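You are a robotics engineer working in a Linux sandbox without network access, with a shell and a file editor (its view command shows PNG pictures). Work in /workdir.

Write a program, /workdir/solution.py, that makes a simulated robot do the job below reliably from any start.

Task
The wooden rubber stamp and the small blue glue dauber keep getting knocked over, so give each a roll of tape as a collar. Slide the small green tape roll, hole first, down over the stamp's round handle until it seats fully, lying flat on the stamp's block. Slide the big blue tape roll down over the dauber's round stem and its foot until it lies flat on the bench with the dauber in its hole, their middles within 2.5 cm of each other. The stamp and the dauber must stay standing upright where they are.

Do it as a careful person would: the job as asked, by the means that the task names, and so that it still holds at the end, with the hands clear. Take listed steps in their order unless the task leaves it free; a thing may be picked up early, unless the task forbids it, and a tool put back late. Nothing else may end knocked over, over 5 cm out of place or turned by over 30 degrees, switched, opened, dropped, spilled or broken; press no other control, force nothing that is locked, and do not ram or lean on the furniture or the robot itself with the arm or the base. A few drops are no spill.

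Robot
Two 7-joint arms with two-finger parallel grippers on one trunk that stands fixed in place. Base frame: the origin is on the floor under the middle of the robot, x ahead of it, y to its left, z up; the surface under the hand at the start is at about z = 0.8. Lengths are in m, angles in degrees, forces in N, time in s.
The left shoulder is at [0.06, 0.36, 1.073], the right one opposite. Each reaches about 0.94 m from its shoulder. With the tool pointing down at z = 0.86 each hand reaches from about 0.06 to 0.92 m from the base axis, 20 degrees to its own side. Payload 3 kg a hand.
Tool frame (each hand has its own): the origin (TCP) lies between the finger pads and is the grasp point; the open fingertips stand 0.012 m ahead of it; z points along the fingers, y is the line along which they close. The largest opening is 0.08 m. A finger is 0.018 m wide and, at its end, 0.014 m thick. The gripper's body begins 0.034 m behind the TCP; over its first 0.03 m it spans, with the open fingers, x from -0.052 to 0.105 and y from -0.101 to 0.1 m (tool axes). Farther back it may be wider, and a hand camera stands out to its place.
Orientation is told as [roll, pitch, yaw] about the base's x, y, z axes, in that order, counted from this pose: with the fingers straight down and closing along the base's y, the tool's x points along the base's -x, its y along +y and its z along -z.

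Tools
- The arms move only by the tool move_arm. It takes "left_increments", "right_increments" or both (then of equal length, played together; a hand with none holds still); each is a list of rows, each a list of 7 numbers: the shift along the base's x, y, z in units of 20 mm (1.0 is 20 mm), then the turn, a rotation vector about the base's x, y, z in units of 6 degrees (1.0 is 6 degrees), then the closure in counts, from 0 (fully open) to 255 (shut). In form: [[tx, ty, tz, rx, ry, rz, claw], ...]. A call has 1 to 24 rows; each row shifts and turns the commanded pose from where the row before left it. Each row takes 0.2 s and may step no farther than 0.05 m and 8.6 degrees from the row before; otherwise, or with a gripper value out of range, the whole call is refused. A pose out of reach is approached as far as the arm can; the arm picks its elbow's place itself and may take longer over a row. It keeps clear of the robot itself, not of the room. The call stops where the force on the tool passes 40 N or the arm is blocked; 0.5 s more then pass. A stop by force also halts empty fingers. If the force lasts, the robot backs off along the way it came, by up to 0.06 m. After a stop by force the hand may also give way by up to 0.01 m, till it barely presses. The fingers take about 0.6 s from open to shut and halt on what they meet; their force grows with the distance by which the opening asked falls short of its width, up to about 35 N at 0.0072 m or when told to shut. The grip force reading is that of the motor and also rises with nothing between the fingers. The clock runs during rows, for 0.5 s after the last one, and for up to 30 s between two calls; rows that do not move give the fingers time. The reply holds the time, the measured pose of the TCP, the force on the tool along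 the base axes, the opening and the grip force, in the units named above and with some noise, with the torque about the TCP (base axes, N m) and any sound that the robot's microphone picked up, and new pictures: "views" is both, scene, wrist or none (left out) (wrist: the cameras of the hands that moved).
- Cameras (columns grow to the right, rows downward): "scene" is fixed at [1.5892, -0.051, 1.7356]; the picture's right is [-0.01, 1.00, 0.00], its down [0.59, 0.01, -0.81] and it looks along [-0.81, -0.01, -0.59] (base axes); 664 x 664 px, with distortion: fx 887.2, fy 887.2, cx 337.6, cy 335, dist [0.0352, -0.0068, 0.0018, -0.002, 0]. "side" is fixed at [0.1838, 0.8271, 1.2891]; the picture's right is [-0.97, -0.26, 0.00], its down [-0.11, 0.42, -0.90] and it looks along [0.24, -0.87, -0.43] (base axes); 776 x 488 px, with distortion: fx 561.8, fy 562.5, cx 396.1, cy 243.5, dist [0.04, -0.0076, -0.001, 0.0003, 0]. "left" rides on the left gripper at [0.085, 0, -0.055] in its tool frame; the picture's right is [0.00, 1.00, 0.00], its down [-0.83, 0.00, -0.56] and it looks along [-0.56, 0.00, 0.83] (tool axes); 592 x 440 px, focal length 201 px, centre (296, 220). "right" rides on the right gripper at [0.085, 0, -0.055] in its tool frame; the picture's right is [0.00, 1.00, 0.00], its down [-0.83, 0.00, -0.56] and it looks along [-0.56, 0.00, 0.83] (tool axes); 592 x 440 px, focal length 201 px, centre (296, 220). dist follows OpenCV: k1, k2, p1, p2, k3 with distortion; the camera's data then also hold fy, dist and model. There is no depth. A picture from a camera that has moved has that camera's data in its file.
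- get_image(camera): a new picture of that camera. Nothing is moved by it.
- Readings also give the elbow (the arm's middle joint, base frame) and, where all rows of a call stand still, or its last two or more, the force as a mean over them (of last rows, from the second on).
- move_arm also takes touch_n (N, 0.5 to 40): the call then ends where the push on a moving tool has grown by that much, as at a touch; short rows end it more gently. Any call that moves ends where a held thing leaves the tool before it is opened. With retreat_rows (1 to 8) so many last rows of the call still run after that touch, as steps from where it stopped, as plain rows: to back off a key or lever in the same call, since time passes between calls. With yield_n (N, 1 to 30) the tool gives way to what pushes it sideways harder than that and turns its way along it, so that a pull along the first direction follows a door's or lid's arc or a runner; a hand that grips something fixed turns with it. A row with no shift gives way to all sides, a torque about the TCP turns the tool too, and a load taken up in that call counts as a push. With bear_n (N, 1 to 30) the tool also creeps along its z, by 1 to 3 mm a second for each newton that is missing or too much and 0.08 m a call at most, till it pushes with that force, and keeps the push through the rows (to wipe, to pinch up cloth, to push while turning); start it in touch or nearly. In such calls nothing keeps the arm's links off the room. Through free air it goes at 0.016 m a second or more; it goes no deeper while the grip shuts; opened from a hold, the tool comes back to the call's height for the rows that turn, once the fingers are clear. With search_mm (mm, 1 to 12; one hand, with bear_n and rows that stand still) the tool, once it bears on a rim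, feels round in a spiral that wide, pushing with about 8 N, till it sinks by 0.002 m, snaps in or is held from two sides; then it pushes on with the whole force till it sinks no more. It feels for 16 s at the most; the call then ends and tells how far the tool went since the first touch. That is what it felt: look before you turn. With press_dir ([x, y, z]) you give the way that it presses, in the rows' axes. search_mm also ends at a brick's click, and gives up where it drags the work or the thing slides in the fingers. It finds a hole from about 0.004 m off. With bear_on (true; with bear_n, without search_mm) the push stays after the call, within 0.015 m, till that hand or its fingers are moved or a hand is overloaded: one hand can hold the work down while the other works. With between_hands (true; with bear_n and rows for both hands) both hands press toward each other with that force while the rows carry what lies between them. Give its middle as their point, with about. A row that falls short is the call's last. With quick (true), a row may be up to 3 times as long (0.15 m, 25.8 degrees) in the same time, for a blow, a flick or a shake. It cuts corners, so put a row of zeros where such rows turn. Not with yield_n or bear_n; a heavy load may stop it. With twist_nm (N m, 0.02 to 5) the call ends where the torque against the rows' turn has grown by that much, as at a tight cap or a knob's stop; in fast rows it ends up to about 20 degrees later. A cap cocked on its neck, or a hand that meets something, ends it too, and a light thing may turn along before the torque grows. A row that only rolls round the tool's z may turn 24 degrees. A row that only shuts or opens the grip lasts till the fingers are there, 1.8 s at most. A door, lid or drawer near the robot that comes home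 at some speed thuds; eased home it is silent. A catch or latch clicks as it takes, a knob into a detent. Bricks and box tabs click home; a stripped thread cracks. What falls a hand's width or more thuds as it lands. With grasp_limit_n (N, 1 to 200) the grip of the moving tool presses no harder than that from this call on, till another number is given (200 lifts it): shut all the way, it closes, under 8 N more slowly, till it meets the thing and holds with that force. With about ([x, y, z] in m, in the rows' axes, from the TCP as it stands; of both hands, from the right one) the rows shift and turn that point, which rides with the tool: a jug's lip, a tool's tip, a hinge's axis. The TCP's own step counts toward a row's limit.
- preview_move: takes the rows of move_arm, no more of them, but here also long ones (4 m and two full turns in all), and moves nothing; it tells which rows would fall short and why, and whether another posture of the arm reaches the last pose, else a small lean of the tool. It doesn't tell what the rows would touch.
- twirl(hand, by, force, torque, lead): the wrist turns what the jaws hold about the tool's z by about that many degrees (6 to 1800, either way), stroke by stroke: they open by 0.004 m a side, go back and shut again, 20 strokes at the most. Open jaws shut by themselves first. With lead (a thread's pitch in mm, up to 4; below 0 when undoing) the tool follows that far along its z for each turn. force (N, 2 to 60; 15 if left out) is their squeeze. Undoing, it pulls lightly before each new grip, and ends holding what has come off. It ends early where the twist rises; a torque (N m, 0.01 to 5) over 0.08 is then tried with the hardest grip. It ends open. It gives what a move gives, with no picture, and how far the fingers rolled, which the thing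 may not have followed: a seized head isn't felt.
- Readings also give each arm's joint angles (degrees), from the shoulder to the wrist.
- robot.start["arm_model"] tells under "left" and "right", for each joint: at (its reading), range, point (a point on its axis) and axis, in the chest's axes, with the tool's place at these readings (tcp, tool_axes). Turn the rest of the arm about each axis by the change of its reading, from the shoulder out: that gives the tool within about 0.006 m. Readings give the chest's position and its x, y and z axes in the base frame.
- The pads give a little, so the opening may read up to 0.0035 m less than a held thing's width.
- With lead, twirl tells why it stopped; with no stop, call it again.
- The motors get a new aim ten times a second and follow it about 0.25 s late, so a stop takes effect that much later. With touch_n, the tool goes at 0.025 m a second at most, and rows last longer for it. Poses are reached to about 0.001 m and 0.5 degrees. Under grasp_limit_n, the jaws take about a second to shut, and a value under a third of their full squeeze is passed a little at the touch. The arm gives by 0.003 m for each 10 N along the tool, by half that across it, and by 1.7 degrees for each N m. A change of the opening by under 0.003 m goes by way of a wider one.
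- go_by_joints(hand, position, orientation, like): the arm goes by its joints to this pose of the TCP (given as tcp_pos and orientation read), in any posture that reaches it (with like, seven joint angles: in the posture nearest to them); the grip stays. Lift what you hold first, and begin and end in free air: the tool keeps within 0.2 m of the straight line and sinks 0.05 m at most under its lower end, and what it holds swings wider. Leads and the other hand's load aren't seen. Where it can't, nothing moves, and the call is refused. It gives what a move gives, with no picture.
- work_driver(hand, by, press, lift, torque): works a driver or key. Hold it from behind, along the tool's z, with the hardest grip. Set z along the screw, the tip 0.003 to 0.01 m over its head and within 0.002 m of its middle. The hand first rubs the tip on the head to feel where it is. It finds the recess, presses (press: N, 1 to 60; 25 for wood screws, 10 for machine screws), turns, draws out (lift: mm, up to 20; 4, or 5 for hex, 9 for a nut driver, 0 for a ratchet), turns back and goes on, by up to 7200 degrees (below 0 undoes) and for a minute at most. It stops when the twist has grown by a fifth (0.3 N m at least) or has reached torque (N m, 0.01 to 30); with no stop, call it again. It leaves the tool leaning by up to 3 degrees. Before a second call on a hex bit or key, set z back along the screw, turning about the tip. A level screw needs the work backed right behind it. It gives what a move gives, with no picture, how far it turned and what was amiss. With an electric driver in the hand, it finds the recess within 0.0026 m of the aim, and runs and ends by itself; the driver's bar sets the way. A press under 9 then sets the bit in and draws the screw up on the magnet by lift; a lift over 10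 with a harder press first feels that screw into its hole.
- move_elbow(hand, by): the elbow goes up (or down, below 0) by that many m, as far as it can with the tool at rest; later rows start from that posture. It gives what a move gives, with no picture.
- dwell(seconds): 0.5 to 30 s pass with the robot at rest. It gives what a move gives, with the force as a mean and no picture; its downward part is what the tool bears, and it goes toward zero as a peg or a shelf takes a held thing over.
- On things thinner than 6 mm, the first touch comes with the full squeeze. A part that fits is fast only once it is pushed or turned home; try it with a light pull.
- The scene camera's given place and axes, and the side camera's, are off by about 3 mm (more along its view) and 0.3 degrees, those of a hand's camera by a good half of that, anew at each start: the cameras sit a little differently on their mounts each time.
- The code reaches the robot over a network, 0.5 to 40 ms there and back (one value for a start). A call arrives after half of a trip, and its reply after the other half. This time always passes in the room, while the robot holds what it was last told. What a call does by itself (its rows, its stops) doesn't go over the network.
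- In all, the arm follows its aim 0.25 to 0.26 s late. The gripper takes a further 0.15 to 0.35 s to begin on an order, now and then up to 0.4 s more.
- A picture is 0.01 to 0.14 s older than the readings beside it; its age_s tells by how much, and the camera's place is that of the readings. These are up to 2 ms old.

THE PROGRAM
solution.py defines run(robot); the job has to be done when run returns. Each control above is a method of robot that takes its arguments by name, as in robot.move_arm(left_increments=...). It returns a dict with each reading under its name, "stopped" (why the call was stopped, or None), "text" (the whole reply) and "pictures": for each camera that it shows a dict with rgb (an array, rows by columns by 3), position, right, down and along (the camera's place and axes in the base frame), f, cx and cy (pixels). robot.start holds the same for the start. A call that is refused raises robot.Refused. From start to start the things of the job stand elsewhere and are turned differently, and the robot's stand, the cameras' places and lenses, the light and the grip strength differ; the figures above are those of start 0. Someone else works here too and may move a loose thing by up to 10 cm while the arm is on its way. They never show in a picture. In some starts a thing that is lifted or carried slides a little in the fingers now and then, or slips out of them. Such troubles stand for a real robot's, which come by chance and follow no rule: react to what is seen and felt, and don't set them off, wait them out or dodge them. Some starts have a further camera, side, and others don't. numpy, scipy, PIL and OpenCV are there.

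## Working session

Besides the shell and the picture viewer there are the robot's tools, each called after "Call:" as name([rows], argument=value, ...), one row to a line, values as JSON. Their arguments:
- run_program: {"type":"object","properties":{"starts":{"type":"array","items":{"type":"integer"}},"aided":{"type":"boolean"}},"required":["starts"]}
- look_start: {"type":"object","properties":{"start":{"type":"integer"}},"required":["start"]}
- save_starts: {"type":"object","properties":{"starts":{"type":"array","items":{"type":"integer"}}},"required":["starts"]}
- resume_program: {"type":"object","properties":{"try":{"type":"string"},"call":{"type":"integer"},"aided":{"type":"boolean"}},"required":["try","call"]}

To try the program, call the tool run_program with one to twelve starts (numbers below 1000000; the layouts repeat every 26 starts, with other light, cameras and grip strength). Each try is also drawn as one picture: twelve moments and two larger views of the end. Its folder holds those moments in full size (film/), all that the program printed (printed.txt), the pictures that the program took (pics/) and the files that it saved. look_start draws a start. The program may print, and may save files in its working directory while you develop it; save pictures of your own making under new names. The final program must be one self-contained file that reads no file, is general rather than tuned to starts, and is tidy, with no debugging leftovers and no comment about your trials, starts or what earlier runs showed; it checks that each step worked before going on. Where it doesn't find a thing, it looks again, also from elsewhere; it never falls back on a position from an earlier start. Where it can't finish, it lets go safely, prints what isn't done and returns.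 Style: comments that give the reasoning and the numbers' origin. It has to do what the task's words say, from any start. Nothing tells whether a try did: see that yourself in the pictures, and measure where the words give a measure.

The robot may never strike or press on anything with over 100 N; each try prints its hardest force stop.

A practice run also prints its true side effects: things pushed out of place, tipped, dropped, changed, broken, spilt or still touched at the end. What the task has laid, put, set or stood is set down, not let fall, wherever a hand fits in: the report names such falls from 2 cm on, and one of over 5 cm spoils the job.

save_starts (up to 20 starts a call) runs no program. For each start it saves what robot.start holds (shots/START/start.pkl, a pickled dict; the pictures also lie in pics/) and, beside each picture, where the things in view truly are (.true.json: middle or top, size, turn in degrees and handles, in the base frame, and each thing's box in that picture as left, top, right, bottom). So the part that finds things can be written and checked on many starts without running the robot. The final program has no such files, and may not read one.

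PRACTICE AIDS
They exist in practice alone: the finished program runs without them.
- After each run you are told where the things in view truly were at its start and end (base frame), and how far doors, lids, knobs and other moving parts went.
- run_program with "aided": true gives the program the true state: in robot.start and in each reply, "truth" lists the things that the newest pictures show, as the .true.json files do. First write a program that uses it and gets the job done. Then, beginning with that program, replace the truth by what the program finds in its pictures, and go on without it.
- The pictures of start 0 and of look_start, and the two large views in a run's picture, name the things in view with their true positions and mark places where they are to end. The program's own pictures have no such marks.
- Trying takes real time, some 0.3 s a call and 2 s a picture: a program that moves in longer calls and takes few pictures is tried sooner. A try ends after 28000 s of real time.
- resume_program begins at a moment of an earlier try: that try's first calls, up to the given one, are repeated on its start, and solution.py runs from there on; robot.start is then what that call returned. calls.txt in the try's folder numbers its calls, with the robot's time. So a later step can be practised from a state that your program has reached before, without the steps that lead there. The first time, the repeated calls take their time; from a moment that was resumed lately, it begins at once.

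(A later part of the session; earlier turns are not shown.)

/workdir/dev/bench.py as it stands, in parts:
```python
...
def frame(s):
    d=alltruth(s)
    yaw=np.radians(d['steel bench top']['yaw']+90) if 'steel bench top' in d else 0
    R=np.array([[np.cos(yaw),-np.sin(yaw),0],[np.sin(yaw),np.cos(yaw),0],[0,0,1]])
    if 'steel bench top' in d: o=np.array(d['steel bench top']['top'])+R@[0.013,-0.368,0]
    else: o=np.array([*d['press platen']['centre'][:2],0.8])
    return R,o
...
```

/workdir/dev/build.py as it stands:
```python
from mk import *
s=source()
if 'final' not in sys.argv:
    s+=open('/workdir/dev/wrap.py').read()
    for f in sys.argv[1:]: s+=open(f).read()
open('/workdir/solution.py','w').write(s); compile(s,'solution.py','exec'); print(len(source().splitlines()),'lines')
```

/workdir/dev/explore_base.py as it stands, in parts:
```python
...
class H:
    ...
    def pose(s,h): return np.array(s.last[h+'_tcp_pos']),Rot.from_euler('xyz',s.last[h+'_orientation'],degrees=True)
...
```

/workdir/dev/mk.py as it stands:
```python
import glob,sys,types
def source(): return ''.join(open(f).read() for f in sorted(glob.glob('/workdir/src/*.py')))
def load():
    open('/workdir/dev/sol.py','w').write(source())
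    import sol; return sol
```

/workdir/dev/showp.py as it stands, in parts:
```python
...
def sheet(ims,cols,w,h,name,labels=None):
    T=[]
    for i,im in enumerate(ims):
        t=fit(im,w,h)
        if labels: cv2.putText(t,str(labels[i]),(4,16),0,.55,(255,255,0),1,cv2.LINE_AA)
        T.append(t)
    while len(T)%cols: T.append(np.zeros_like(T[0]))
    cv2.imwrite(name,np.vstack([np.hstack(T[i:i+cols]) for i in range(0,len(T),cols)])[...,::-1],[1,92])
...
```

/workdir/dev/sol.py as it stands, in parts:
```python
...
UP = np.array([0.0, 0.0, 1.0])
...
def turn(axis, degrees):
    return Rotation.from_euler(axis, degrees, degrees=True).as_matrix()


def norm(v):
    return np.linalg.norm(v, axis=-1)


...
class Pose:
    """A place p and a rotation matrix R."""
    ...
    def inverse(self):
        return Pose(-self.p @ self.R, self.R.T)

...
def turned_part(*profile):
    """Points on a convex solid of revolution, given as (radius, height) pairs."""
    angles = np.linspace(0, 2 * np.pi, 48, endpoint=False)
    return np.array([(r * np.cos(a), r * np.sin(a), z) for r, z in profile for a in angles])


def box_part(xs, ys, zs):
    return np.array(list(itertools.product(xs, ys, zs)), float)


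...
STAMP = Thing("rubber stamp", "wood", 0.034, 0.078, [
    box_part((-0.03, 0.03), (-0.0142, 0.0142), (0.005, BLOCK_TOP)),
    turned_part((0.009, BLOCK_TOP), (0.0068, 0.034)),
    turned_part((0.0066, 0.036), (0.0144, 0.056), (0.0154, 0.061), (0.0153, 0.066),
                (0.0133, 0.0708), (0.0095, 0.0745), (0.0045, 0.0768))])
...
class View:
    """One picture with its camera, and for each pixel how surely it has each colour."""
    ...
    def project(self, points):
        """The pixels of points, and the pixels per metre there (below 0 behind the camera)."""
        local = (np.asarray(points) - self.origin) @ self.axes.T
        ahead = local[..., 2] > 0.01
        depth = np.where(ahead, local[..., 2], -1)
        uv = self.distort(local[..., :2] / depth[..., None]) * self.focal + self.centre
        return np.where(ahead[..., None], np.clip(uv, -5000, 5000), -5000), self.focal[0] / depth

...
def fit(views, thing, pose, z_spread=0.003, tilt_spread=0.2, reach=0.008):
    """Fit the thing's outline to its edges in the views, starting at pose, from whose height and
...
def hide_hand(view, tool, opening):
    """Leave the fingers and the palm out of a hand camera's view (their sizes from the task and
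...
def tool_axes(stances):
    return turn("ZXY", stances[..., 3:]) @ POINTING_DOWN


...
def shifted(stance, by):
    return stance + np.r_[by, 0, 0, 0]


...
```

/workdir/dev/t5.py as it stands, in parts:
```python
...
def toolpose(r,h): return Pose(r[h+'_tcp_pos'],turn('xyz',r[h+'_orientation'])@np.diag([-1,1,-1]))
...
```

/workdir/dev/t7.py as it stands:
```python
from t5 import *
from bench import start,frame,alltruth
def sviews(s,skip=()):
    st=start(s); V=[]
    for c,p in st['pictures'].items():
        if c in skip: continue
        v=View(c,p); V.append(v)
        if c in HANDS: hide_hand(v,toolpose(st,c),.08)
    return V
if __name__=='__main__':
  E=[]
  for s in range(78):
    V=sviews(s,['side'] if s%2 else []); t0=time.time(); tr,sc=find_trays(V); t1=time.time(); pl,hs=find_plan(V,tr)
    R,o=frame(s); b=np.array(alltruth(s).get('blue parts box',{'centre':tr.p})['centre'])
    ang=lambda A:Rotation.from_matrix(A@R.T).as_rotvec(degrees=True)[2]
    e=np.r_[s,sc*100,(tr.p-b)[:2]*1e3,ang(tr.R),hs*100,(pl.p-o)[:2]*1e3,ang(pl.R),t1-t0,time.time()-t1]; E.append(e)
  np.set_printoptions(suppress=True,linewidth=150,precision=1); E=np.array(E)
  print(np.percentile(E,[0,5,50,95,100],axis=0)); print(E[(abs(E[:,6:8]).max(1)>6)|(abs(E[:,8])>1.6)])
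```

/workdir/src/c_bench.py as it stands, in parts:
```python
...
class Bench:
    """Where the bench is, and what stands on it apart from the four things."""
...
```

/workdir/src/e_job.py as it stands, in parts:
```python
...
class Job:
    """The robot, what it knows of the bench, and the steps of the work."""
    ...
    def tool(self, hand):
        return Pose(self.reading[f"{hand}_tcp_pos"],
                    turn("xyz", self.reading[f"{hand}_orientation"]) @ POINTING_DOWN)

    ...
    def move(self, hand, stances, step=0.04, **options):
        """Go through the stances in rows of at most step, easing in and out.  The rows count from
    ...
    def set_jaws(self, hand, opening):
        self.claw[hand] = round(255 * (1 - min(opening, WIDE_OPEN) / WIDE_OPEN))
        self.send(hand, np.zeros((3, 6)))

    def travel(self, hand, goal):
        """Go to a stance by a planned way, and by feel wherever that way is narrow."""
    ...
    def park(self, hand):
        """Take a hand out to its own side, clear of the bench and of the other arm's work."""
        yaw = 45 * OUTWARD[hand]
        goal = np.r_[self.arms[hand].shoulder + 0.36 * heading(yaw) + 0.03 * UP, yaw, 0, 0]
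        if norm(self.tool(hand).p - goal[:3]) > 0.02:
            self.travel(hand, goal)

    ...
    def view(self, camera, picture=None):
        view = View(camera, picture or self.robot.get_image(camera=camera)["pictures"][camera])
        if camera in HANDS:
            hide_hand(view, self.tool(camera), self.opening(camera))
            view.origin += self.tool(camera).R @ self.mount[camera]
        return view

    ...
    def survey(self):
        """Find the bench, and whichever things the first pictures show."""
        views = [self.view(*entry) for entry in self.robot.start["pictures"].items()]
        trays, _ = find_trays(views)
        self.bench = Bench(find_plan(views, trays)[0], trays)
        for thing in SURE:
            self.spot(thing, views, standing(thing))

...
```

```bash
cd /workdir; cut -c1-230 runs/008_start1/log.txt | head -62
```

```text
   0.0 spot  green (Vscene0,Vright1,Vleft2,Vside3) (([0.0, 0.0, 1.0],0.8095)) -> True P[0.4419, -0.2361, 0.8052]/t1
   0.0 spot  blue (Vscene0,Vright1,Vleft2,Vside3) (([0.0, 0.0, 1.0],0.8125)) -> True P[0.4521, 0.0757, 0.804]/t0
   0.0 spot  rubber (Vscene0,Vright1,Vleft2,Vside3) [6] -> True P[0.5144, -0.3813, 0.8002]/t0 [3.4s]
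   0.0 spot  glue (Vscene0,Vright1,Vleft2,Vside3) [6] -> True P[0.3598, -0.2798, 0.8001]/t0 [1.8s]
   0.0 choose_grip  green rubber -> (Grip(right,35,0),32.96)  [1.4s]
   0.0 route  [0.314, 0.615, 1.103, 45.0, 0.0, 0.0] [0.0, 0.0, -0.215, 0.048] False -> ([0.314, 0.615, 1.103, 45.0, 0.0, 0.0],1.696) 
  14.1 move  left [0.314, 0.615, 1.103, 45.0, 0.0, 0.0] -> None err[1.5, 0.6, -0.6] F[0.3, 0.1, 0.3] o0.0799 
  15.2 set_jaws  right 0.08 -> None o0.08 0.0N F[-0.2, 0.3, 0.0]
  15.2 route  [0.444, -0.234, 0.904, 36.36, -1.245, 35.223] [0.0, 0.0, -0.215, 0.048] False -> ([0.444, -0.234, 0.904, 36.36, -1.245, 35.223],0.7311) 
  18.4 move  right [0.444, -0.234, 0.904, 36.36, -1.245, 35.223] -> None err[-0.2, 1.7, 1.9] F[-0.4, 0.4, 0.8] o0.08 
  18.4 measure  green Vright4 -> 0.007009 P[0.4411, -0.2339, 0.7985]/t1
  22.6 move  right ([0.443, -0.233, 0.844, 32.961, 0.0, 35.0]) -> None err[0.0, -1.7, -1.8] F[0.4, -0.1, 0.0] o0.08 
  22.6 measure  green Vright5 -> 0.0004906 P[0.4407, -0.234, 0.8002]/t0
  24.5 move  right ([0.443, -0.233, 0.819, 32.961, 0.0, 35.0]) -> None err[0.6, 0.3, -0.3] F[-0.3, 0.1, 0.5] o0.08 
  24.5 measure  green Vright6 -> 0.0002466 P[0.4406, -0.2342, 0.7998]/t0
  26.6 set_jaws  right 0 -> None o0.0608 31.8N F[0.1, 0.6, 0.1]
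  28.7 move  right ([0.443, -0.232, 0.899, 33.1, 0.0, 35.1]) -> None err[0.5, 0.0, 1.9] F[0.8, -0.2, 0.2] o0.0608 
  28.7 check_hold  -> Vright7 P[-0.0086, -0.002, 0.0173]/t145 P[0.4424, -0.2357, 0.8815]/t0
  28.7 route  [0.527, -0.309, 0.917, 78.306, 0.182, 35.192] [-0.012, -0.021, 0.003, 0.012] True -> ([0.527, -0.309, 0.917, 78.306, 0.182, 35.192],0.3828) 
  31.6 move  right [0.527, -0.309, 0.917, 78.306, 0.182, 35.192] -> None err[-0.8, 1.3, -2.2] F[0.0, 0.0, 0.3] o0.0608 
  31.6 check_hold  -> Vright8 P[-0.0087, -0.0019, 0.0171]/t145 P[0.528, -0.3103, 0.8961]/t1
  31.6 measure  rubber Vright8 -> 0.001803 P[0.516, -0.3808, 0.801]/t0
  36.4 move  right ([0.515, -0.378, 0.918, 78.306, 0.83, 35.359]) -> None err[-0.6, -1.6, 0.7] F[-0.2, 0.5, -0.5] o0.0608 
  36.4 check_hold  -> Vright9 P[-0.0089, -0.0019, 0.0172]/t145 P[0.5153, -0.3821, 0.8995]/t1
  37.9 move  right ([0.515, -0.378, 0.903, 78.306, 0.471, 35.117]) -> None err[0.8, -1.1, -0.2] F[-0.3, 0.5, -1.0] o0.0608 
  37.9 check_hold  -> Vright10 P[-0.0087, -0.0019, 0.017]/t145 P[0.5167, -0.3818, 0.884]/t0
  39.1 move  right ([0.515, -0.378, 0.895, 78.306, 0.641, 35.125]) -> None err[-0.5, -0.1, -0.6] F[-0.2, 0.3, 0.0] o0.0608 
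  40.0 move  right ([0.515, -0.378, 0.888, 78.306, 0.641, 35.125]) -> None err[-0.2, 0.9, 0.1] F[0.1, 0.2, -0.1] o0.0608 
  42.9 move  right ([0.515, -0.378, 0.848, 78.306, 0.641, 35.125]) -> None err[-0.5, 0.7, -0.2] F[-0.4, 0.6, 0.1] o0.0608 
  44.4 move  right ([0.515, -0.378, 0.832, 78.306, 0.641, 35.125]) -> stopped in row 5 (right hand): the force on the tool changed by as much as was asked; the  err[1.2, 0.5, 3.6] F[1.1, -0.2, 1.2] o0.0608 
  44.4 check_hold  -> EXC the green tape roll is no longer in the fingers P[-0.0087, -0.0019, 0.017]/t145 
  50.5 move  right ([0.516, -0.377, 0.925, 78.355, 0.491, 35.101]) 0.005 -> None err[-0.9, -1.8, 0.6] F[-0.3, 0.1, -0.8] o0.0608 
  50.5 spot  green (Vscene12,Vright13,Vleft14,Vside15) (([0.0, 0.0, 1.0],0.8095)) -> False None
  50.5 spot  green (Vscene12,Vright13,Vleft14,Vside15) [25] -> True P[0.5162, -0.3822, 0.9062]/t0 [2.0s]
  50.5 locate  green -> None  [2.4s]
  50.5 choose_grip  green rubber -> (Grip(right,45,0),87.2)  [1.3s]
  55.7 set_jaws  right 0.08 -> None o0.08 0.1N F[0.6, 0.3, 0.0]
  55.7 route  [0.516, -0.379, 1.004, 85.151, 0.041, 44.844] [0.0, 0.0, -0.215, 0.048] False -> ([0.516, -0.379, 1.004, 85.151, 0.041, 44.844],4.958) 
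  57.9 move  right [0.515, -0.379, 0.953, 78.498, 0.553, 35.878] -> None err[-0.2, 0.7, -0.3] F[0.0, 0.0, -0.3] o0.08 
  59.2 move  right [0.516, -0.379, 1.004, 85.151, 0.041, 44.844] -> None err[1.1, -0.8, -0.2] F[0.5, -0.1, -0.1] o0.08 
  59.2 spot  green (Vright16) (([0.0, 0.0, 1.0],0.8095),([-0.0006, 0.0028, 1.0],0.9157)) -> True P[0.511, -0.3851, 0.8126]/t13
  59.2 measure  green Vright16 -> 0.09387 P[0.511, -0.3851, 0.8126]/t13
  59.2 choose_grip  green rubber -> (Grip(right,55,0),131.8) 
  61.2 set_jaws  right 0.08 -> None o0.08 0.0N F[0.2, 0.0, 0.9]
  61.2 route  [0.511, -0.379, 0.909, 131.381, 12.773, 58.745] [0.0, 0.0, -0.215, 0.048] False -> ([0.511, -0.379, 0.909, 131.381, 12.773, 58.745],0.7222) 
  64.4 move  right [0.511, -0.379, 0.909, 131.381, 12.773, 58.745] -> None err[-1.8, -0.4, 0.5] F[-0.1, -1.0, -0.7] o0.08 
  64.4 measure  green Vright17 -> 0.003265 P[0.5114, -0.3833, 0.8155]/t1
  68.0 move  right ([0.509, -0.38, 0.858, 131.802, -0.096, 56.333]) -> None err[1.7, 0.7, -0.0] F[-0.2, -0.1, 0.5] o0.08 
  68.0 measure  green Vright18 -> 0.0009564 P[0.5111, -0.3827, 0.8164]/t1
  69.9 move  right ([0.509, -0.38, 0.834, 131.807, 0.481, 53.623]) -> None err[-1.6, -0.6, 0.7] F[0.2, 0.3, 0.0] o0.08 
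  69.9 spot  green (Vright19) (([0.0, 0.0, 1.0],0.8095),([-0.0223, 0.0123, 0.9997],0.8259)) -> True P[0.5111, -0.3825, 0.8164]/t2
  69.9 measure  green Vright19 -> 0.0001643 P[0.5111, -0.3825, 0.8164]/t2
  72.0 set_jaws  right 0 -> None o0.0598 31.5N F[-0.4, 0.0, -0.1]
  74.1 move  right ([0.507, -0.381, 0.914, 131.737, 0.415, 53.602]) -> None err[-0.4, 0.8, -0.4] F[-0.6, 1.2, -0.5] o0.0598 
  74.1 check_hold  -> Vright20 P[-0.012, -0.0019, 0.0137]/t126 P[0.5108, -0.3822, 0.8961]/t0
  74.1 route  [0.473, -0.319, 0.917, 123.382, 0.28, 53.602] [0.008, -0.009, 0.024, 0.012] True -> ([0.473, -0.319, 0.917, 123.382, 0.28, 53.602],1.957) 
  75.8 move  right [0.473, -0.319, 0.917, 123.382, 0.28, 53.602] -> None err[-1.3, -1.1, -1.4] F[0.4, 0.7, 0.0] o0.0598 
  75.8 check_hold  -> Vright21 P[-0.012, -0.002, 0.0137]/t126 P[0.4756, -0.3227, 0.8976]/t0
  75.8 measure  rubber Vright21 -> 0.001919 P[0.5143, -0.3798, 0.8007]/t0
  80.4 move  right ([0.511, -0.377, 0.917, 123.382, 0.257, 53.878]) -> None err[3.0, 0.9, 2.1] F[0.7, 0.4, -0.8] o0.0598 
  80.4 check_hold  -> Vright22 P[-0.0118, -0.002, 0.0139]/t127 P[0.5175, -0.3791, 0.9009]/t1
  81.9 move  right ([0.511, -0.377, 0.902, 123.382, 0.783, 53.431]) -> None err[-0.4, 0.5, -1.4] F[-0.1, -0.3, -0.6] o0.0598 
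```

View /workdir/runs/008_start1/film.png

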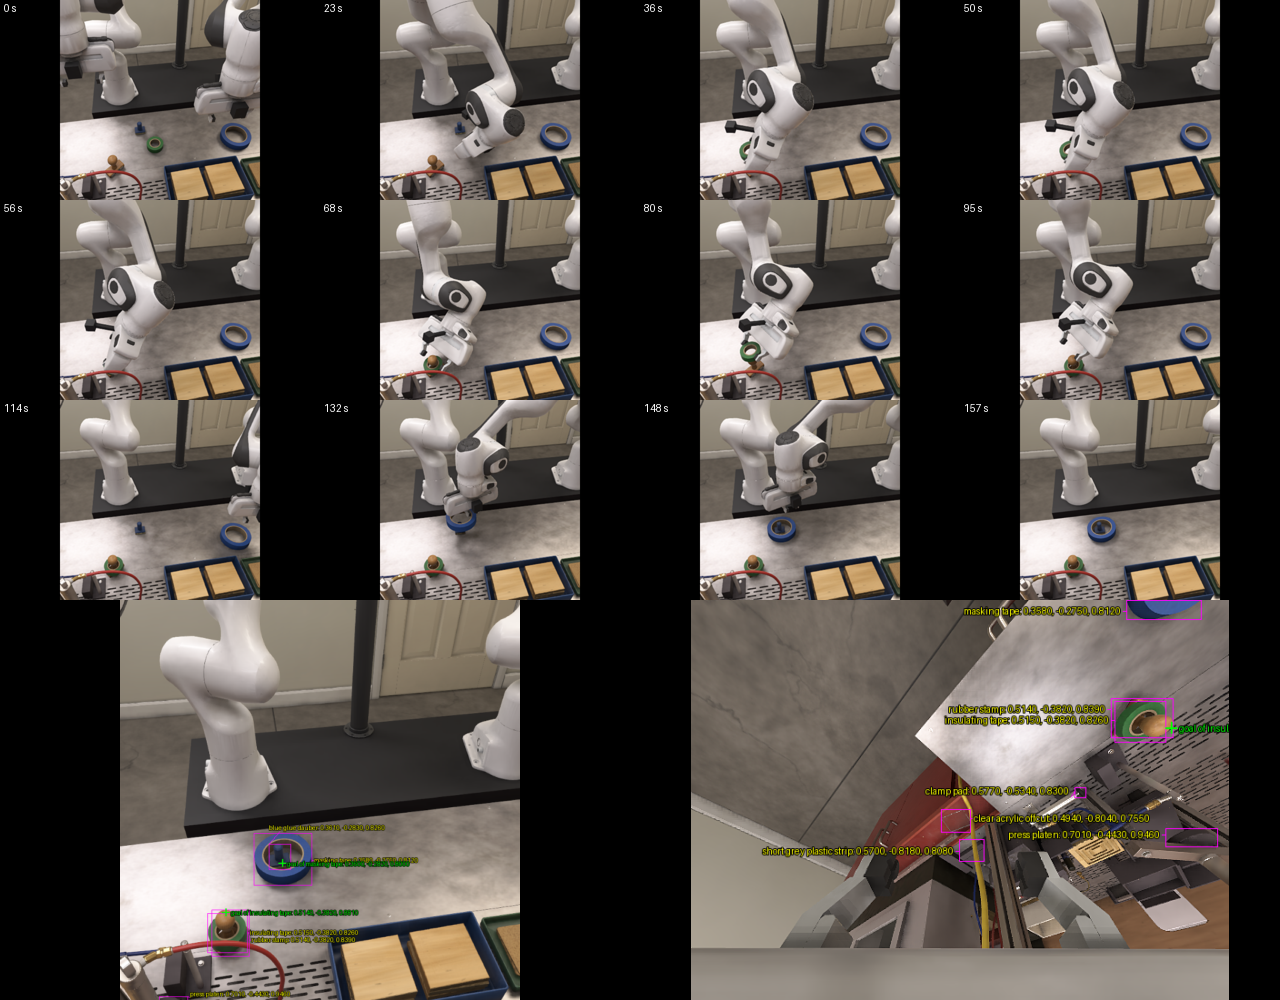

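```bash
cd /workdir; cat > dev/x1.py <<'E'
def _main(robot):
    j=Job(robot); j.survey(); j.park('left'); h='right'; P=j.bench.plan
    def look(place,yaw,lean,far):
        st=np.r_[P(place),yaw,0,lean]; aim=np.array([0.085,0,-0.055])+far*np.array([-0.56,0,0.83])
        try: j.travel(h,shifted(st,-tool_axes(st)@aim)); j.view(h)
        except Setback as e: print(place,yaw,lean,e)
    if P.inverse()(j.where[STAMP].p)[0]<0:
        for a in (([-.14,-.07,.03],0,-10,.2),([-.14,-.07,.03],50,0,.22),([-.14,-.07,.03],-40,0,.22),([-.13,-.1,.03],180,35,.22),([-.13,-.1,.03],180,45,.2),([-.17,-.22,.05],0,-20,.25),([-.15,-.28,.15],-40,-25,.25),([-.15,-.25,.1],-90,-10,.3)): look(*a)
        j.set_jaws(h,0)
        j.travel(h,np.r_[P([-.02,.09,.32]),90,0,0]); print('top',j.move(h,[np.r_[P([-.02,.09,.262]),90,0,0]],.005,touch_n=1.5),P.inverse()(j.tool(h).p)); j.view(h); j.view('scene')
        j.move(h,[np.r_[P([-.02,.09,.34]),90,0,0]],.01)
        j.travel(h,np.r_[P([-.07,.14,.075]),180,0,45]); print('low',j.move(h,[np.r_[P([-.005,.14,.07]),180,0,45]],.005,touch_n=1.5),P.inverse()(j.tool(h).p)); j.view(h); j.view('scene')
        j.move(h,[np.r_[P([-.1,.14,.09]),180,0,45]],.01)
    else:
        for a in (([.1,.1,.04],100,35,.24),([.1,.1,.04],100,45,.16),([.12,.1,.04],120,55,.25),([.1,.1,.05],-60,-15,.25),([.14,.25,.04],130,45,.25),([.0,.07,.05],-30,-15,.22)): look(*a)
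E
python3 dev/build.py dev/x1.py
```

```text
1157 lines
```

Call:
run_program(starts=[22,0], aided=true)

```text
start 22: the program ran to its end; ended at 83 s after 33 calls; force stops 0; side effects: none; picture: runs/009_start22/film.png
truly, at the start (base frame, m): insulating tape middle [0.502, -0.008, 0.809], turned 157.0 degrees; rubber stamp middle [0.584, -0.409, 0.839], turned 9.0 degrees; masking tape middle [0.405, 0.237, 0.812], turned 35.0 degrees; steel bench top top [0.738, 0.025, 0.8], turned -90.0 degrees; press platen middle [0.751, -0.343, 0.946], slid to -0.0 (shut 0.0, open 0.07); clamp pad middle [0.627, -0.434, 0.83], slid to -0.0 (shut 0.0, open 0.03); grooved pine coaster middle [0.769, -0.465, 0.864], turned -90.0 degrees; black suction head middle [0.753, -0.595, 0.885], turned -90.0 degrees; cork pad middle [0.665, 0.196, 0.811], turned -90.0 degrees; blue glue dauber middle [0.506, 0.087, 0.826], turned -90.0 degrees; cork pad middle [0.666, 0.194, 0.808], turned -93.0 degrees; cork pad middle [0.665, 0.197, 0.805], turned -88.0 degrees; green cork tray middle [0.665, 0.196, 0.809], turned -90.0 degrees; transfer pusher middle [0.781, -0.569, 0.873], slid to -0.0 (shut 0.0, open 0.122); pine blank middle [0.672, -0.072, 0.834], turned -88.0 degrees; grooved pine coaster middle [0.655, 0.336, 0.806], turned -82.0 degrees
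truly, at the end (base frame, m): insulating tape middle [0.502, -0.008, 0.809], turned 157.0 degrees; rubber stamp middle [0.584, -0.409, 0.839], turned 9.0 degrees; masking tape middle [0.405, 0.237, 0.812], turned 35.0 degrees; steel bench top top [0.738, 0.025, 0.8], turned -90.0 degrees; pine blank middle [0.672, -0.072, 0.834], turned -88.0 degrees; pine blank middle [0.671, -0.072, 0.822], turned -88.0 degrees; pine blank middle [0.672, -0.072, 0.81], turned -90.0 degrees; press platen middle [0.751, -0.343, 0.946], slid to -0.0 (shut 0.0, open 0.07); blue parts box middle [0.67, -0.014, 0.822], turned -90.0 degrees; clamp pad middle [0.627, -0.434, 0.83], slid to -0.0 (shut 0.0, open 0.03); pine blank middle [0.669, 0.043, 0.834], turned -89.0 degrees; pine blank middle [0.67, 0.045, 0.822], turned -91.0 degrees; pine blank middle [0.67, 0.043, 0.81], turned -88.0 degrees; cork glue pot middle [0.793, 0.021, 0.815], turned -90.0 degrees; grooved pine coaster middle [0.769, -0.465, 0.864], turned -90.0 degrees; fittings drawer middle [0.456, -0.257, 0.675], slid to 0.0 (shut 0.0, open 0.34)
truly, parts that move: press platen slides from 0 (shut) to 70 (open) mm: -0 at the start, -0 to -0 on the way, -0 at the end; clamp pad slides from 0 (shut) to 30 (open) mm: -0 at the start, -0 to -0 on the way, -0 at the end; transfer pusher slides from 0 (shut) to 122 (open) mm: -0 at the start, -0 to -0 on the way, -0 at the end; fittings drawer slides from 0 (shut) to 340 (open) mm: 0 at the start, 0 to 0 on the way, 0 at the end; black vacuum lever turns from -25 (shut) to 25 (open) degrees: -25 at the start, -25 to -25 on the way, -25 at the end; yellow clamp lever turns from -25 (shut) to 25 (open) degrees: -25 at the start, -25 to -25 on the way, -25 at the end
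top stopped in row 12 (right hand): the force on the tool changed by as much as was asked; the commanded pose now lies on the row's line, as far along as the tool got [-0.01898619  0.09101349  0.2836    ]
low stopped in row 7 (right hand): the force on the tool changed by as much as was asked; the commanded pose now lies on the row's line, as far along as the tool got [-0.05535297  0.13946663  0.0742    ]

start 0: the program ran to its end; ended at 40 s after 13 calls; force stops 0; side effects: none; picture: runs/009_start0/film.png
truly, at the start (base frame, m): insulating tape middle [0.525, -0.312, 0.809], turned -166.0 degrees; rubber stamp middle [0.816, -0.335, 0.839], turned 179.0 degrees; masking tape middle [0.431, 0.301, 0.812], turned 124.0 degrees; steel bench top top [0.688, -0.075, 0.8], turned -90.0 degrees; cork pad middle [0.631, 0.115, 0.811], turned -90.0 degrees; cork pad middle [0.632, 0.113, 0.808], turned -93.0 degrees; cork pad middle [0.631, 0.116, 0.805], turned -88.0 degrees; green cork tray middle [0.631, 0.115, 0.809], turned -90.0 degrees; pine blank middle [0.635, -0.038, 0.834], turned -89.0 degrees; pine blank middle [0.636, -0.036, 0.822], turned -90.0 degrees; press platen middle [0.701, -0.443, 0.946], slid to -0.0 (shut 0.0, open 0.07); grooved pine coaster middle [0.621, 0.255, 0.806], turned -82.0 degrees; pine blank middle [0.636, -0.038, 0.81], turned -88.0 degrees; sanding block middle [0.756, 0.24, 0.815], turned -80.0 degrees; green feed lever middle [0.863, 0.105, 0.883], turned to -25.0 degrees (shut -25.0, open 25.0); blue transfer lever middle [0.863, 0.045, 0.883], turned to -25.0 degrees (shut -25.0, open 25.0)
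truly, at the end (base frame, m): insulating tape middle [0.525, -0.312, 0.809], turned -166.0 degrees; rubber stamp middle [0.816, -0.335, 0.839], turned 179.0 degrees; masking tape middle [0.431, 0.301, 0.812], turned 124.0 degrees; steel bench top top [0.688, -0.075, 0.8], turned -90.0 degrees; press platen middle [0.701, -0.443, 0.946], slid to -0.0 (shut 0.0, open 0.07); pine blank middle [0.638, -0.153, 0.834], turned -88.0 degrees; pine blank middle [0.637, -0.153, 0.822], turned -88.0 degrees; clamp pad middle [0.577, -0.534, 0.83], slid to -0.0 (shut 0.0, open 0.03); pine blank middle [0.638, -0.153, 0.81], turned -90.0 degrees; grooved pine coaster middle [0.719, -0.564, 0.864], turned -90.0 degrees; blue glue dauber middle [0.427, -0.314, 0.826], turned -90.0 degrees; blue parts box middle [0.636, -0.095, 0.822], turned -90.0 degrees; black vacuum lever middle [0.863, -0.135, 0.883], turned to -25.0 degrees (shut -25.0, open 25.0); pine blank middle [0.635, -0.038, 0.834], turned -89.0 degrees; pine blank middle [0.636, -0.036, 0.822], turned -90.0 degrees; pine blank middle [0.636, -0.038, 0.81], turned -88.0 degrees
truly, parts that move: press platen slides from 0 (shut) to 70 (open) mm: -0 at the start, -0 to -0 on the way, -0 at the end; green feed lever turns from -25 (shut) to 25 (open) degrees: -25 at the start, -25 to -25 on the way, -25 at the end; blue transfer lever turns from -25 (shut) to 25 (open) degrees: -25 at the start, -25 to -25 on the way, -25 at the end; clamp pad slides from 0 (shut) to 30 (open) mm: -0 at the start, -0 to -0 on the way, -0 at the end; transfer pusher slides from 0 (shut) to 122 (open) mm: -0 at the start, -0 to -0 on the way, -0 at the end; black vacuum lever turns from -25 (shut) to 25 (open) degrees: -25 at the start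, -25 to -25 on the way, -25 at the end; yellow clamp lever turns from -25 (shut) to 25 (open) degrees: -25 at the start, -25 to -25 on the way, -25 at the end; red press lever turns from -25 (shut) to 25 (open) degrees: -25 at the start, -25 to -25 on the way, -25 at the end
[0.1, 0.1, 0.05] -60 -15 the right hand finds no clear way
[0.0, 0.07, 0.05] -30 -15 the right hand stopped on its way (stopped in row 12 (right hand): the force on the tool changed by as much as was asked; the commanded pose now lies on the row's line, as far along as the tool got)
```

```bash
cd /workdir; grep "stopped" runs/009_start22/log.txt | cut -c1-250; tail -5 runs/009_start0/log.txt | cut -c1-250; cat > dev/ov.py <<'E'
from t7 import *
def wire(v,im,B,S=1,off=(0,0),col=(0,255,255)):
    def line(a,b):
        uv,sc=v.project(np.linspace(a,b,30)); uv=(uv[sc>0]-off+.5)*S-.5
        if len(uv)>1: cv2.polylines(im,[np.round(uv*16).astype(np.int32)],False,col,1,cv2.LINE_AA,4)
    for s in B:
        if s.corner:
            line(s.pose(-UP*s.half[2]),s.pose(UP*s.half[2]))
            if s.corner>.004:
              for z in (-1,1):
                C=s.pose(turned_part((s.corner,z*s.half[2]))[::4])
                for a,b in zip(C,np.roll(C,1,0)): line(a,b)
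        else:
            C=s.pose(box_part(*[(-h,h) for h in s.half]))
            for i in range(8):
                for k in (1,2,4):
                    if not i&k: line(C[i],C[i|k])
def runviews(d):
    P=pickle.load(open(f'runs/{d}/pics.pkl','rb')); s=int(d.split('start')[1]); R,o=frame(s%26); return P,Pose(o,R)
if __name__=='__main__':
    ims=[];lab=[]
    for d,idx in eval(sys.argv[1]):
        P,F=runviews(d); B=Bench(F,F*Pose([-.081,5,0]))
        for i in idx:
            v=View(P[i][1],P[i][2]); im=cv2.resize((255*(P[i][2]['rgb'][30:370,96:496]/255)**.7).astype('u1'),None,fx=1.65,fy=1.65,interpolation=cv2.INTER_CUBIC)
            if len(sys.argv)<3: wire(v,im,B.clutter[:-10],1.65,(96,30))
            ims.append(im); lab.append(f'{d[9:]}:{i}')
    sheet(ims,3,660,561,'dev/s.jpg',lab)
E
python3 dev/ov.py "[('009_start22',[4,5,6,7,8,9,10,11,14])]"
```

```text
  64.3 move  right ([0.729, -0.251, 1.062, 90.0, 0.0, 0.0]) 0.005 -> stopped in row 12 (right hand): the force on the tool changed by as much as was asked; the err[1.0, 1.0, 21.6] F[-0.6, -0.5, 0.4] o0.0 
  80.4 move  right ([0.745, -0.201, 0.87, 180.0, 0.0, 45.0]) 0.005 -> stopped in row 7 (right hand): the force on the tool changed by as much as was asked; the  err[-50.4, -0.0, 4.2] F[-0.4, 1.1, -0.1] o0.0 
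  23.5 route  [0.794, -0.142, 0.987, 130.0, 0.0, 45.0] [0.0, 0.0, -0.215, 0.048] False -> ([0.794, -0.142, 0.987, 130.0, 0.0, 45.0],2.326) 
  26.6 move  right [0.794, -0.142, 0.987, 130.0, 0.0, 45.0] -> None err[-1.6, 0.6, 0.2] F[1.0, -0.4, -0.2] o0.08 
  26.6 route  [0.641, -0.342, 0.963, -30.0, 0.0, -15.0] [0.0, 0.0, -0.215, 0.048] False -> ([0.641, -0.342, 0.963, -30.0, 0.0, -15.0],6.915) 
  36.7 move  right [0.626, -0.334, 1.002, -33.9, -0.001, -15.547] -> None err[0.5, -0.5, -0.7] F[0.2, 0.3, -0.2] o0.08 
  39.8 move  right [0.641, -0.342, 0.963, -30.0, 0.0, -15.0] -> stopped in row 12 (right hand): the force on the tool changed by as much as was asked; the err[-0.9, 0.0, 2.9] F[-0.3, -0.4, 0.1] o0.08 
```

View /workdir/dev/s.jpg

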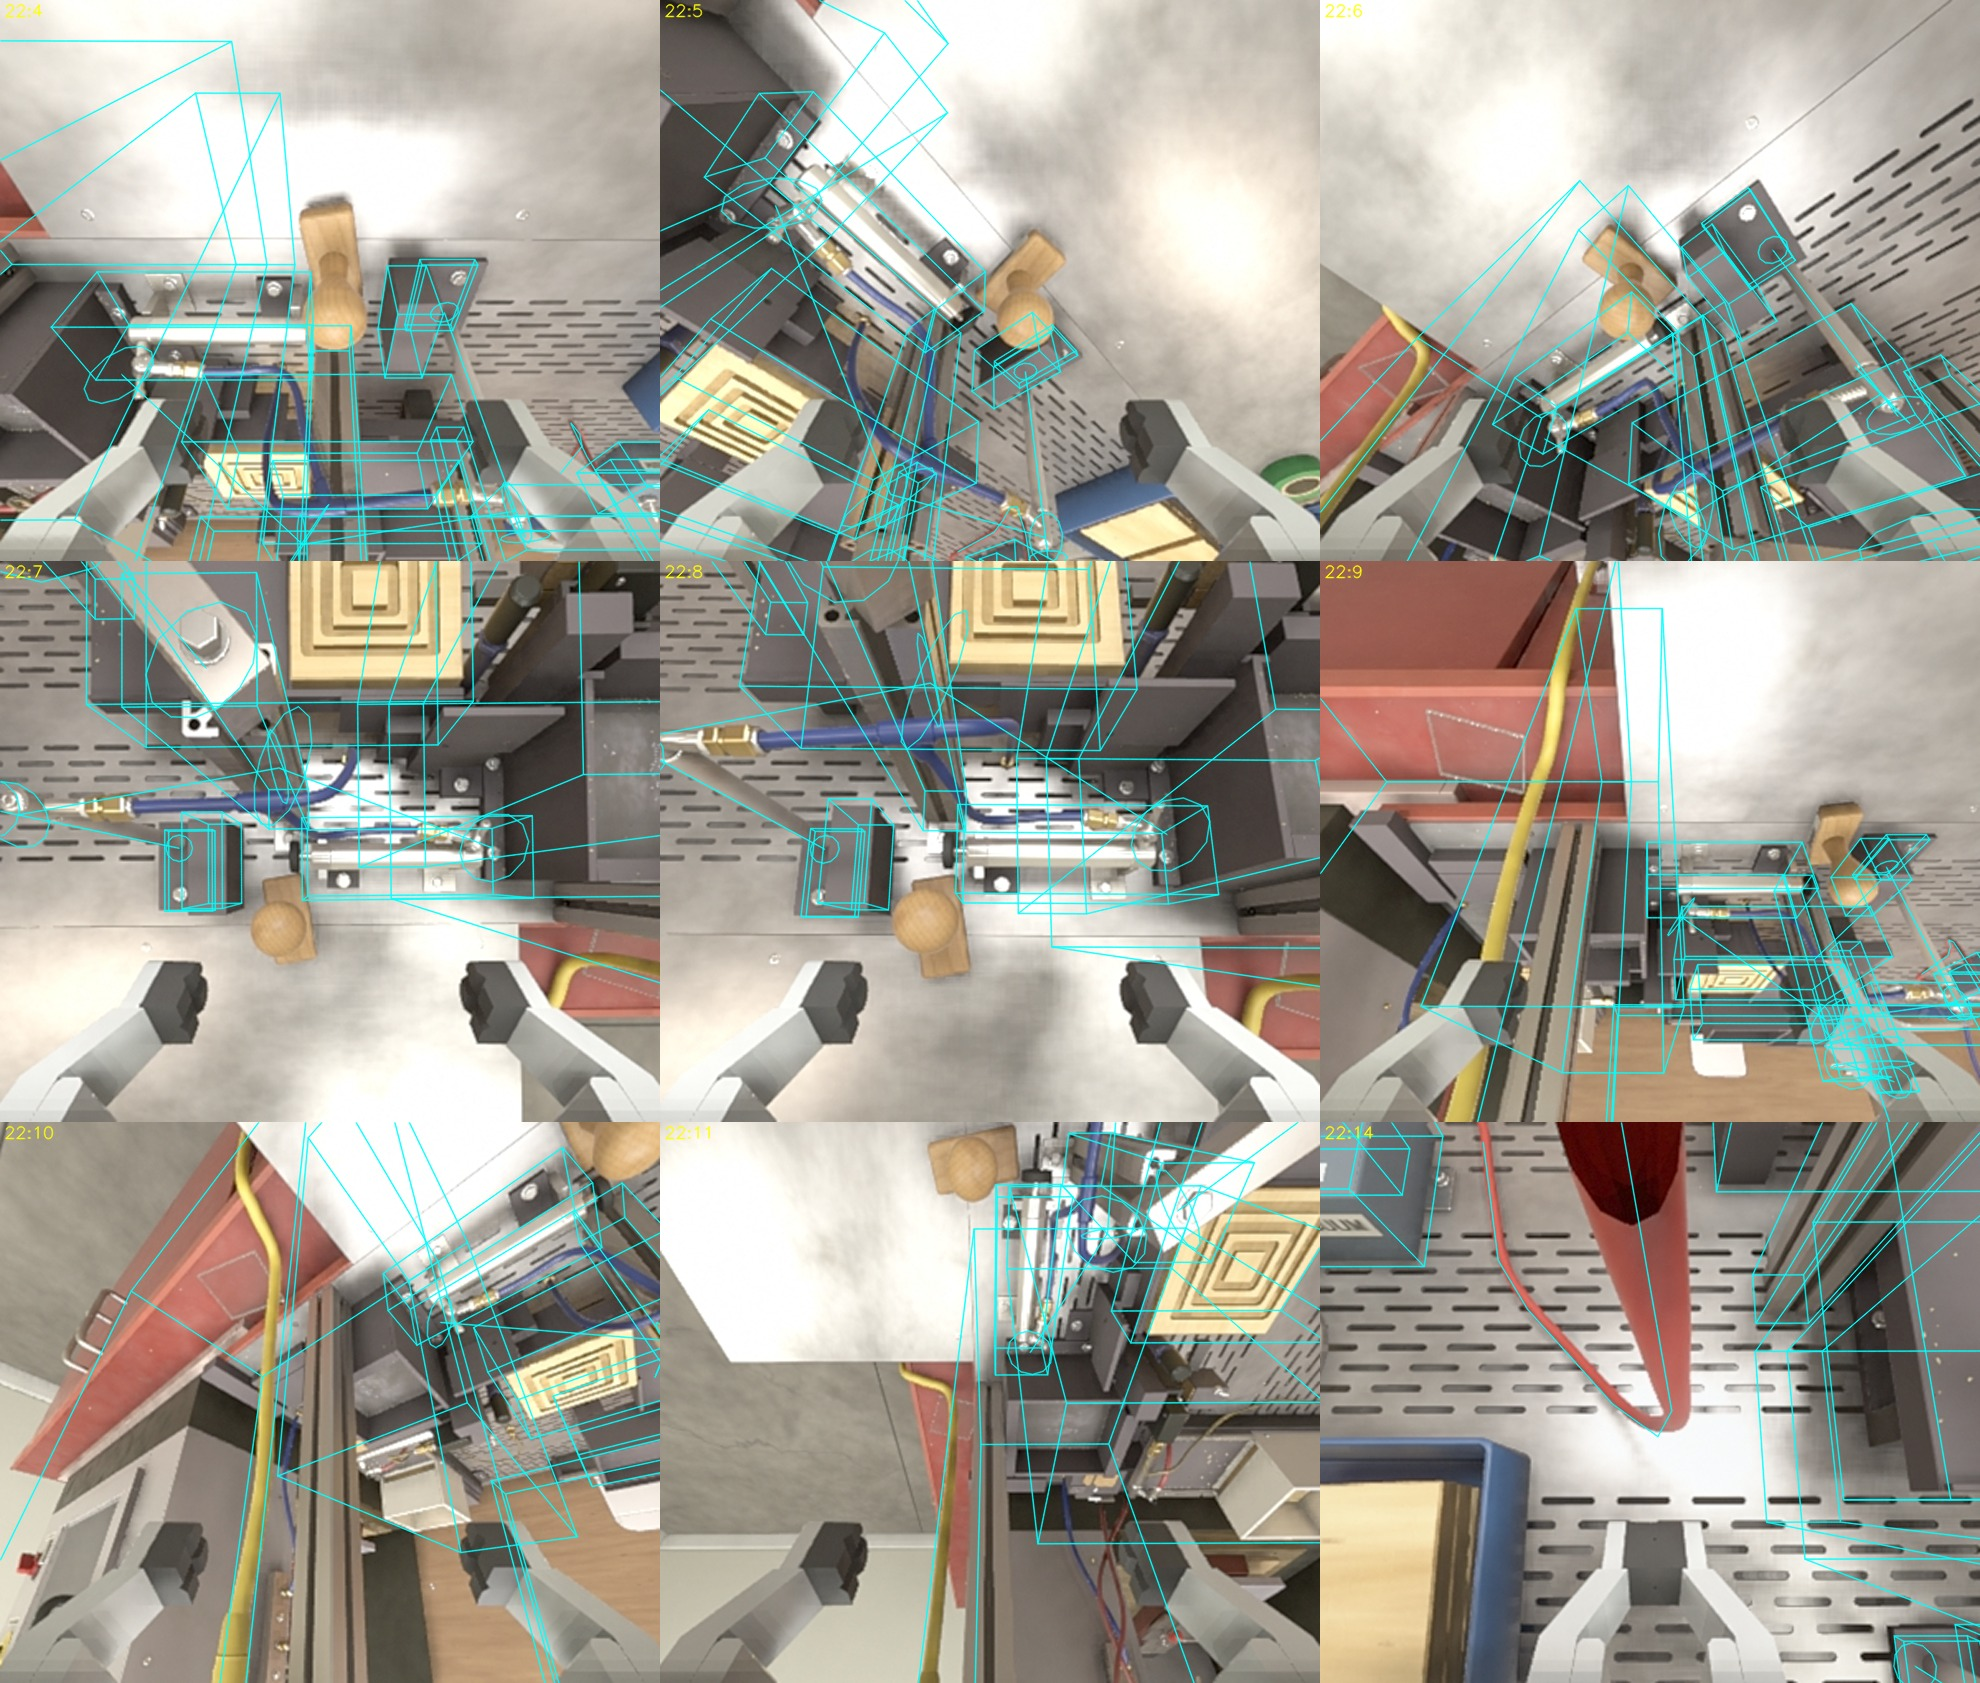

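```bash
cd /workdir; cat > dev/sweep.py <<'E'
from ov import *
def calibrated(d,idx,stamp):
    P,F=runviews(d); V=[]; E=[]
    for i in idx:
        v=View(P[i][1],P[i][2]); v.tool=toolpose(P[i][3],P[i][1]); hide_hand(v,v.tool,.08); v.raw=P[i][2]['rgb']; V.append(v)
        p,q=fit([v],STAMP,stamp,.01)
        if q>.85: E.append((stamp.p-p.p)@v.tool.R)
    e=np.median(E,0); print(len(E),e)
    for v in V: v.origin=F.inverse()(v.origin+v.tool.R@e); v.axes=v.axes@F.R
    return V
def virt(v,P,half,out):
    a=np.array(P,float)-v.origin; d=norm(a); a/=d; r=np.cross(a,[1,0,1.]); r/=norm(r); dn=np.cross(a,r); f=out/2/half*d
    u,w=np.meshgrid(np.arange(out)+.5,np.arange(out)+.5); X=v.origin+a+((u-out/2)/f)[...,None]*r+((w-out/2)/f)[...,None]*dn
    im=cv2.remap(v.raw,v.project(X)[0].astype('f4'),None,cv2.INTER_CUBIC); im=(255*(im/255.)**.8).astype('u1')
    n=View('v',dict(position=v.origin,right=r,down=dn,along=a,f=f,cx=out/2,cy=out/2,rgb=im)); n.raw=im; return n
def tri(W,*obs,cols=3,size=640):
    A=np.zeros((3,3));b=np.zeros(3); O=[]
    for x,y in obs:
        v=W[int(y//size)*cols+int(x//size)]; uv=np.array([x%size,y%size]); O.append((v,uv))
        d=((uv-v.centre)/v.focal)@v.axes[:2]+v.axes[2]; d/=norm(d); M=np.eye(3)-np.outer(d,d); A+=M; b+=M@v.origin
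    X=np.linalg.solve(A,b); return X.round(3).tolist(),[round(norm(v.project(X)[0]-uv)) for v,uv in O]
def w22():
    V=calibrated('009_start22',range(4,12),Pose([.584,-.409,.8],turn('z',9)))
    return [virt(V[i],[-.12,-.07,.06],.12,640) for i in (0,1,2,3,4)]+[virt(V[i],[-.13,-.22,.08],.17,640) for i in (5,6,7,3)]
if __name__=='__main__': sheet([w.raw for w in w22()],3,640,640,'dev/s.jpg')
E
python3 dev/sweep.py
```

```text
8 [-0.00269465 -0.00128864  0.00180695]
```

View /workdir/dev/s.jpg

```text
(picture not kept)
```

```bash
cd /workdir; cat > dev/z5.py <<'E'
from sweep import *
W=w22()
for n,o in {
'block top front-right':[(206,431),(1489,463),(220,1050),(862,1064)],
'block top front-left':[(135,431),(1424,470),(166,1042),(806,1060)],
'block top back-right':[(227,323),(904,298),(1473,314),(237,908),(879,922)],
'plate front-left':[(56,502),(793,437),(1319,525),(129,1026),(766,1053)],
'pad':[(982,370),(1588,372),(333,975),(972,986),(1347,1029)],
'cyl end':[(632,385),(1825,352),(1553,1030),(260,1652)],
'valve top':[(608,285),(1825,280),(1534,959),(245,1585),(876,1600)],
'tee':[(322,128),(895,157),(1655,155),(293,889),(934,832)],
'brass hi':[(138,145),(755,179),(84,877),(723,837)],
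'nozzle top':[(44,103),(688,155),(1331,103)],
'bend':[(395,322),(1025,315),(1655,310),(365,950),(1020,947)],
'brass lo':[(537,324),(1213,333),(1770,308),(558,965),(1195,960)],
'arc':[(400,135),(1716,160),(420,865),(1075,827)],
'grommet':[(393,330),(1116,281),(1605,284),(1064,875)],
'fpost top fl':[(200,790),(842,712),(840,58)],
'post foot l':[(1682,1132),(380,1735),(978,1665)],
'post foot r':[(1732,1132),(420,1733)],
'bin top fl':[(1610,951),(323,1604),(981,1610),(1619,1612)],
'bin foot fl':[(1602,1085),(305,1693),(918,1655)],
'yellow kink':[(1770,1240),(440,1810),(1020,1705),(1650,1690)],
'grey post top':[(1585,852),(283,1435),(872,1402),(1505,1398)],
'panel top l':[(1496,898),(186,1497),(787,1498),(1405,1500)],
'sensor top':[(1550,858),(237,1436),(807,1394),(1430,1382)],
}.items(): print(n,*tri(W,*o))
def w0():
    V=calibrated('009_start0',range(4,8),Pose([.816,-.335,.8],turn('z',179)))
    return [virt(V[i],[.11,.1,.06],.13,640) for i in (0,1,2)]+[virt(V[i],[.17,.28,.05],.14,640) for i in (0,2,3)]
sheet([w.raw for w in w0()],3,640,640,'dev/s.jpg')
E
python3 dev/z5.py
```

```text
8 [-0.00269465 -0.00128864  0.00180695]
block top front-right [-0.159, -0.029, 0.038] [12, 14, 3, 6]
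block top front-left [-0.16, -0.007, 0.04] [8, 9, 1, 6]
block top back-right [-0.1, -0.029, 0.043] [4, 2, 5, 2, 1]
plate front-left [-0.159, 0.03, 0.002] [1, 3, 2, 1, 2]
pad [-0.123, -0.072, 0.031] [3, 2, 1, 3, 2]
cyl end [-0.128, -0.194, 0.034] [2, 1, 0, 1]
valve top [-0.109, -0.182, 0.069] [4, 4, 2, 3, 2]
tee [-0.111, -0.071, 0.127] [0, 2, 3, 2, 2]
brass hi [-0.111, -0.011, 0.123] [3, 3, 2, 2]
nozzle top [-0.11, 0.015, 0.134] [2, 1, 2]
bend [-0.115, -0.093, 0.059] [16, 3, 5, 19, 7]
brass lo [-0.112, -0.156, 0.053] [2, 2, 3, 2, 3]
arc [-0.101, -0.101, 0.121] [12, 3, 4, 18]
grommet [-0.051, -0.11, 0.003] [1, 1, 2, 2]
fpost top fl [-0.096, -0.053, 0.15] [4, 5, 7]
post foot l [-0.168, -0.267, -0.002] [5, 2, 2]
post foot r [-0.17, -0.292, -0.001] [3, 3]
bin top fl [-0.14, -0.222, 0.088] [7, 7, 1, 2]
bin foot fl [-0.142, -0.223, 0.008] [3, 2, 2]
yellow kink [-0.212, -0.302, -0.028] [5, 6, 2, 4]
grey post top [-0.027, -0.21, 0.112] [1, 7, 2, 7]
panel top l [-0.055, -0.153, 0.088] [1, 1, 5, 3]
sensor top [-0.01, -0.184, 0.103] [1, 3, 2, 4]
3 [-0.00377119 -0.00011299  0.00460167]
```

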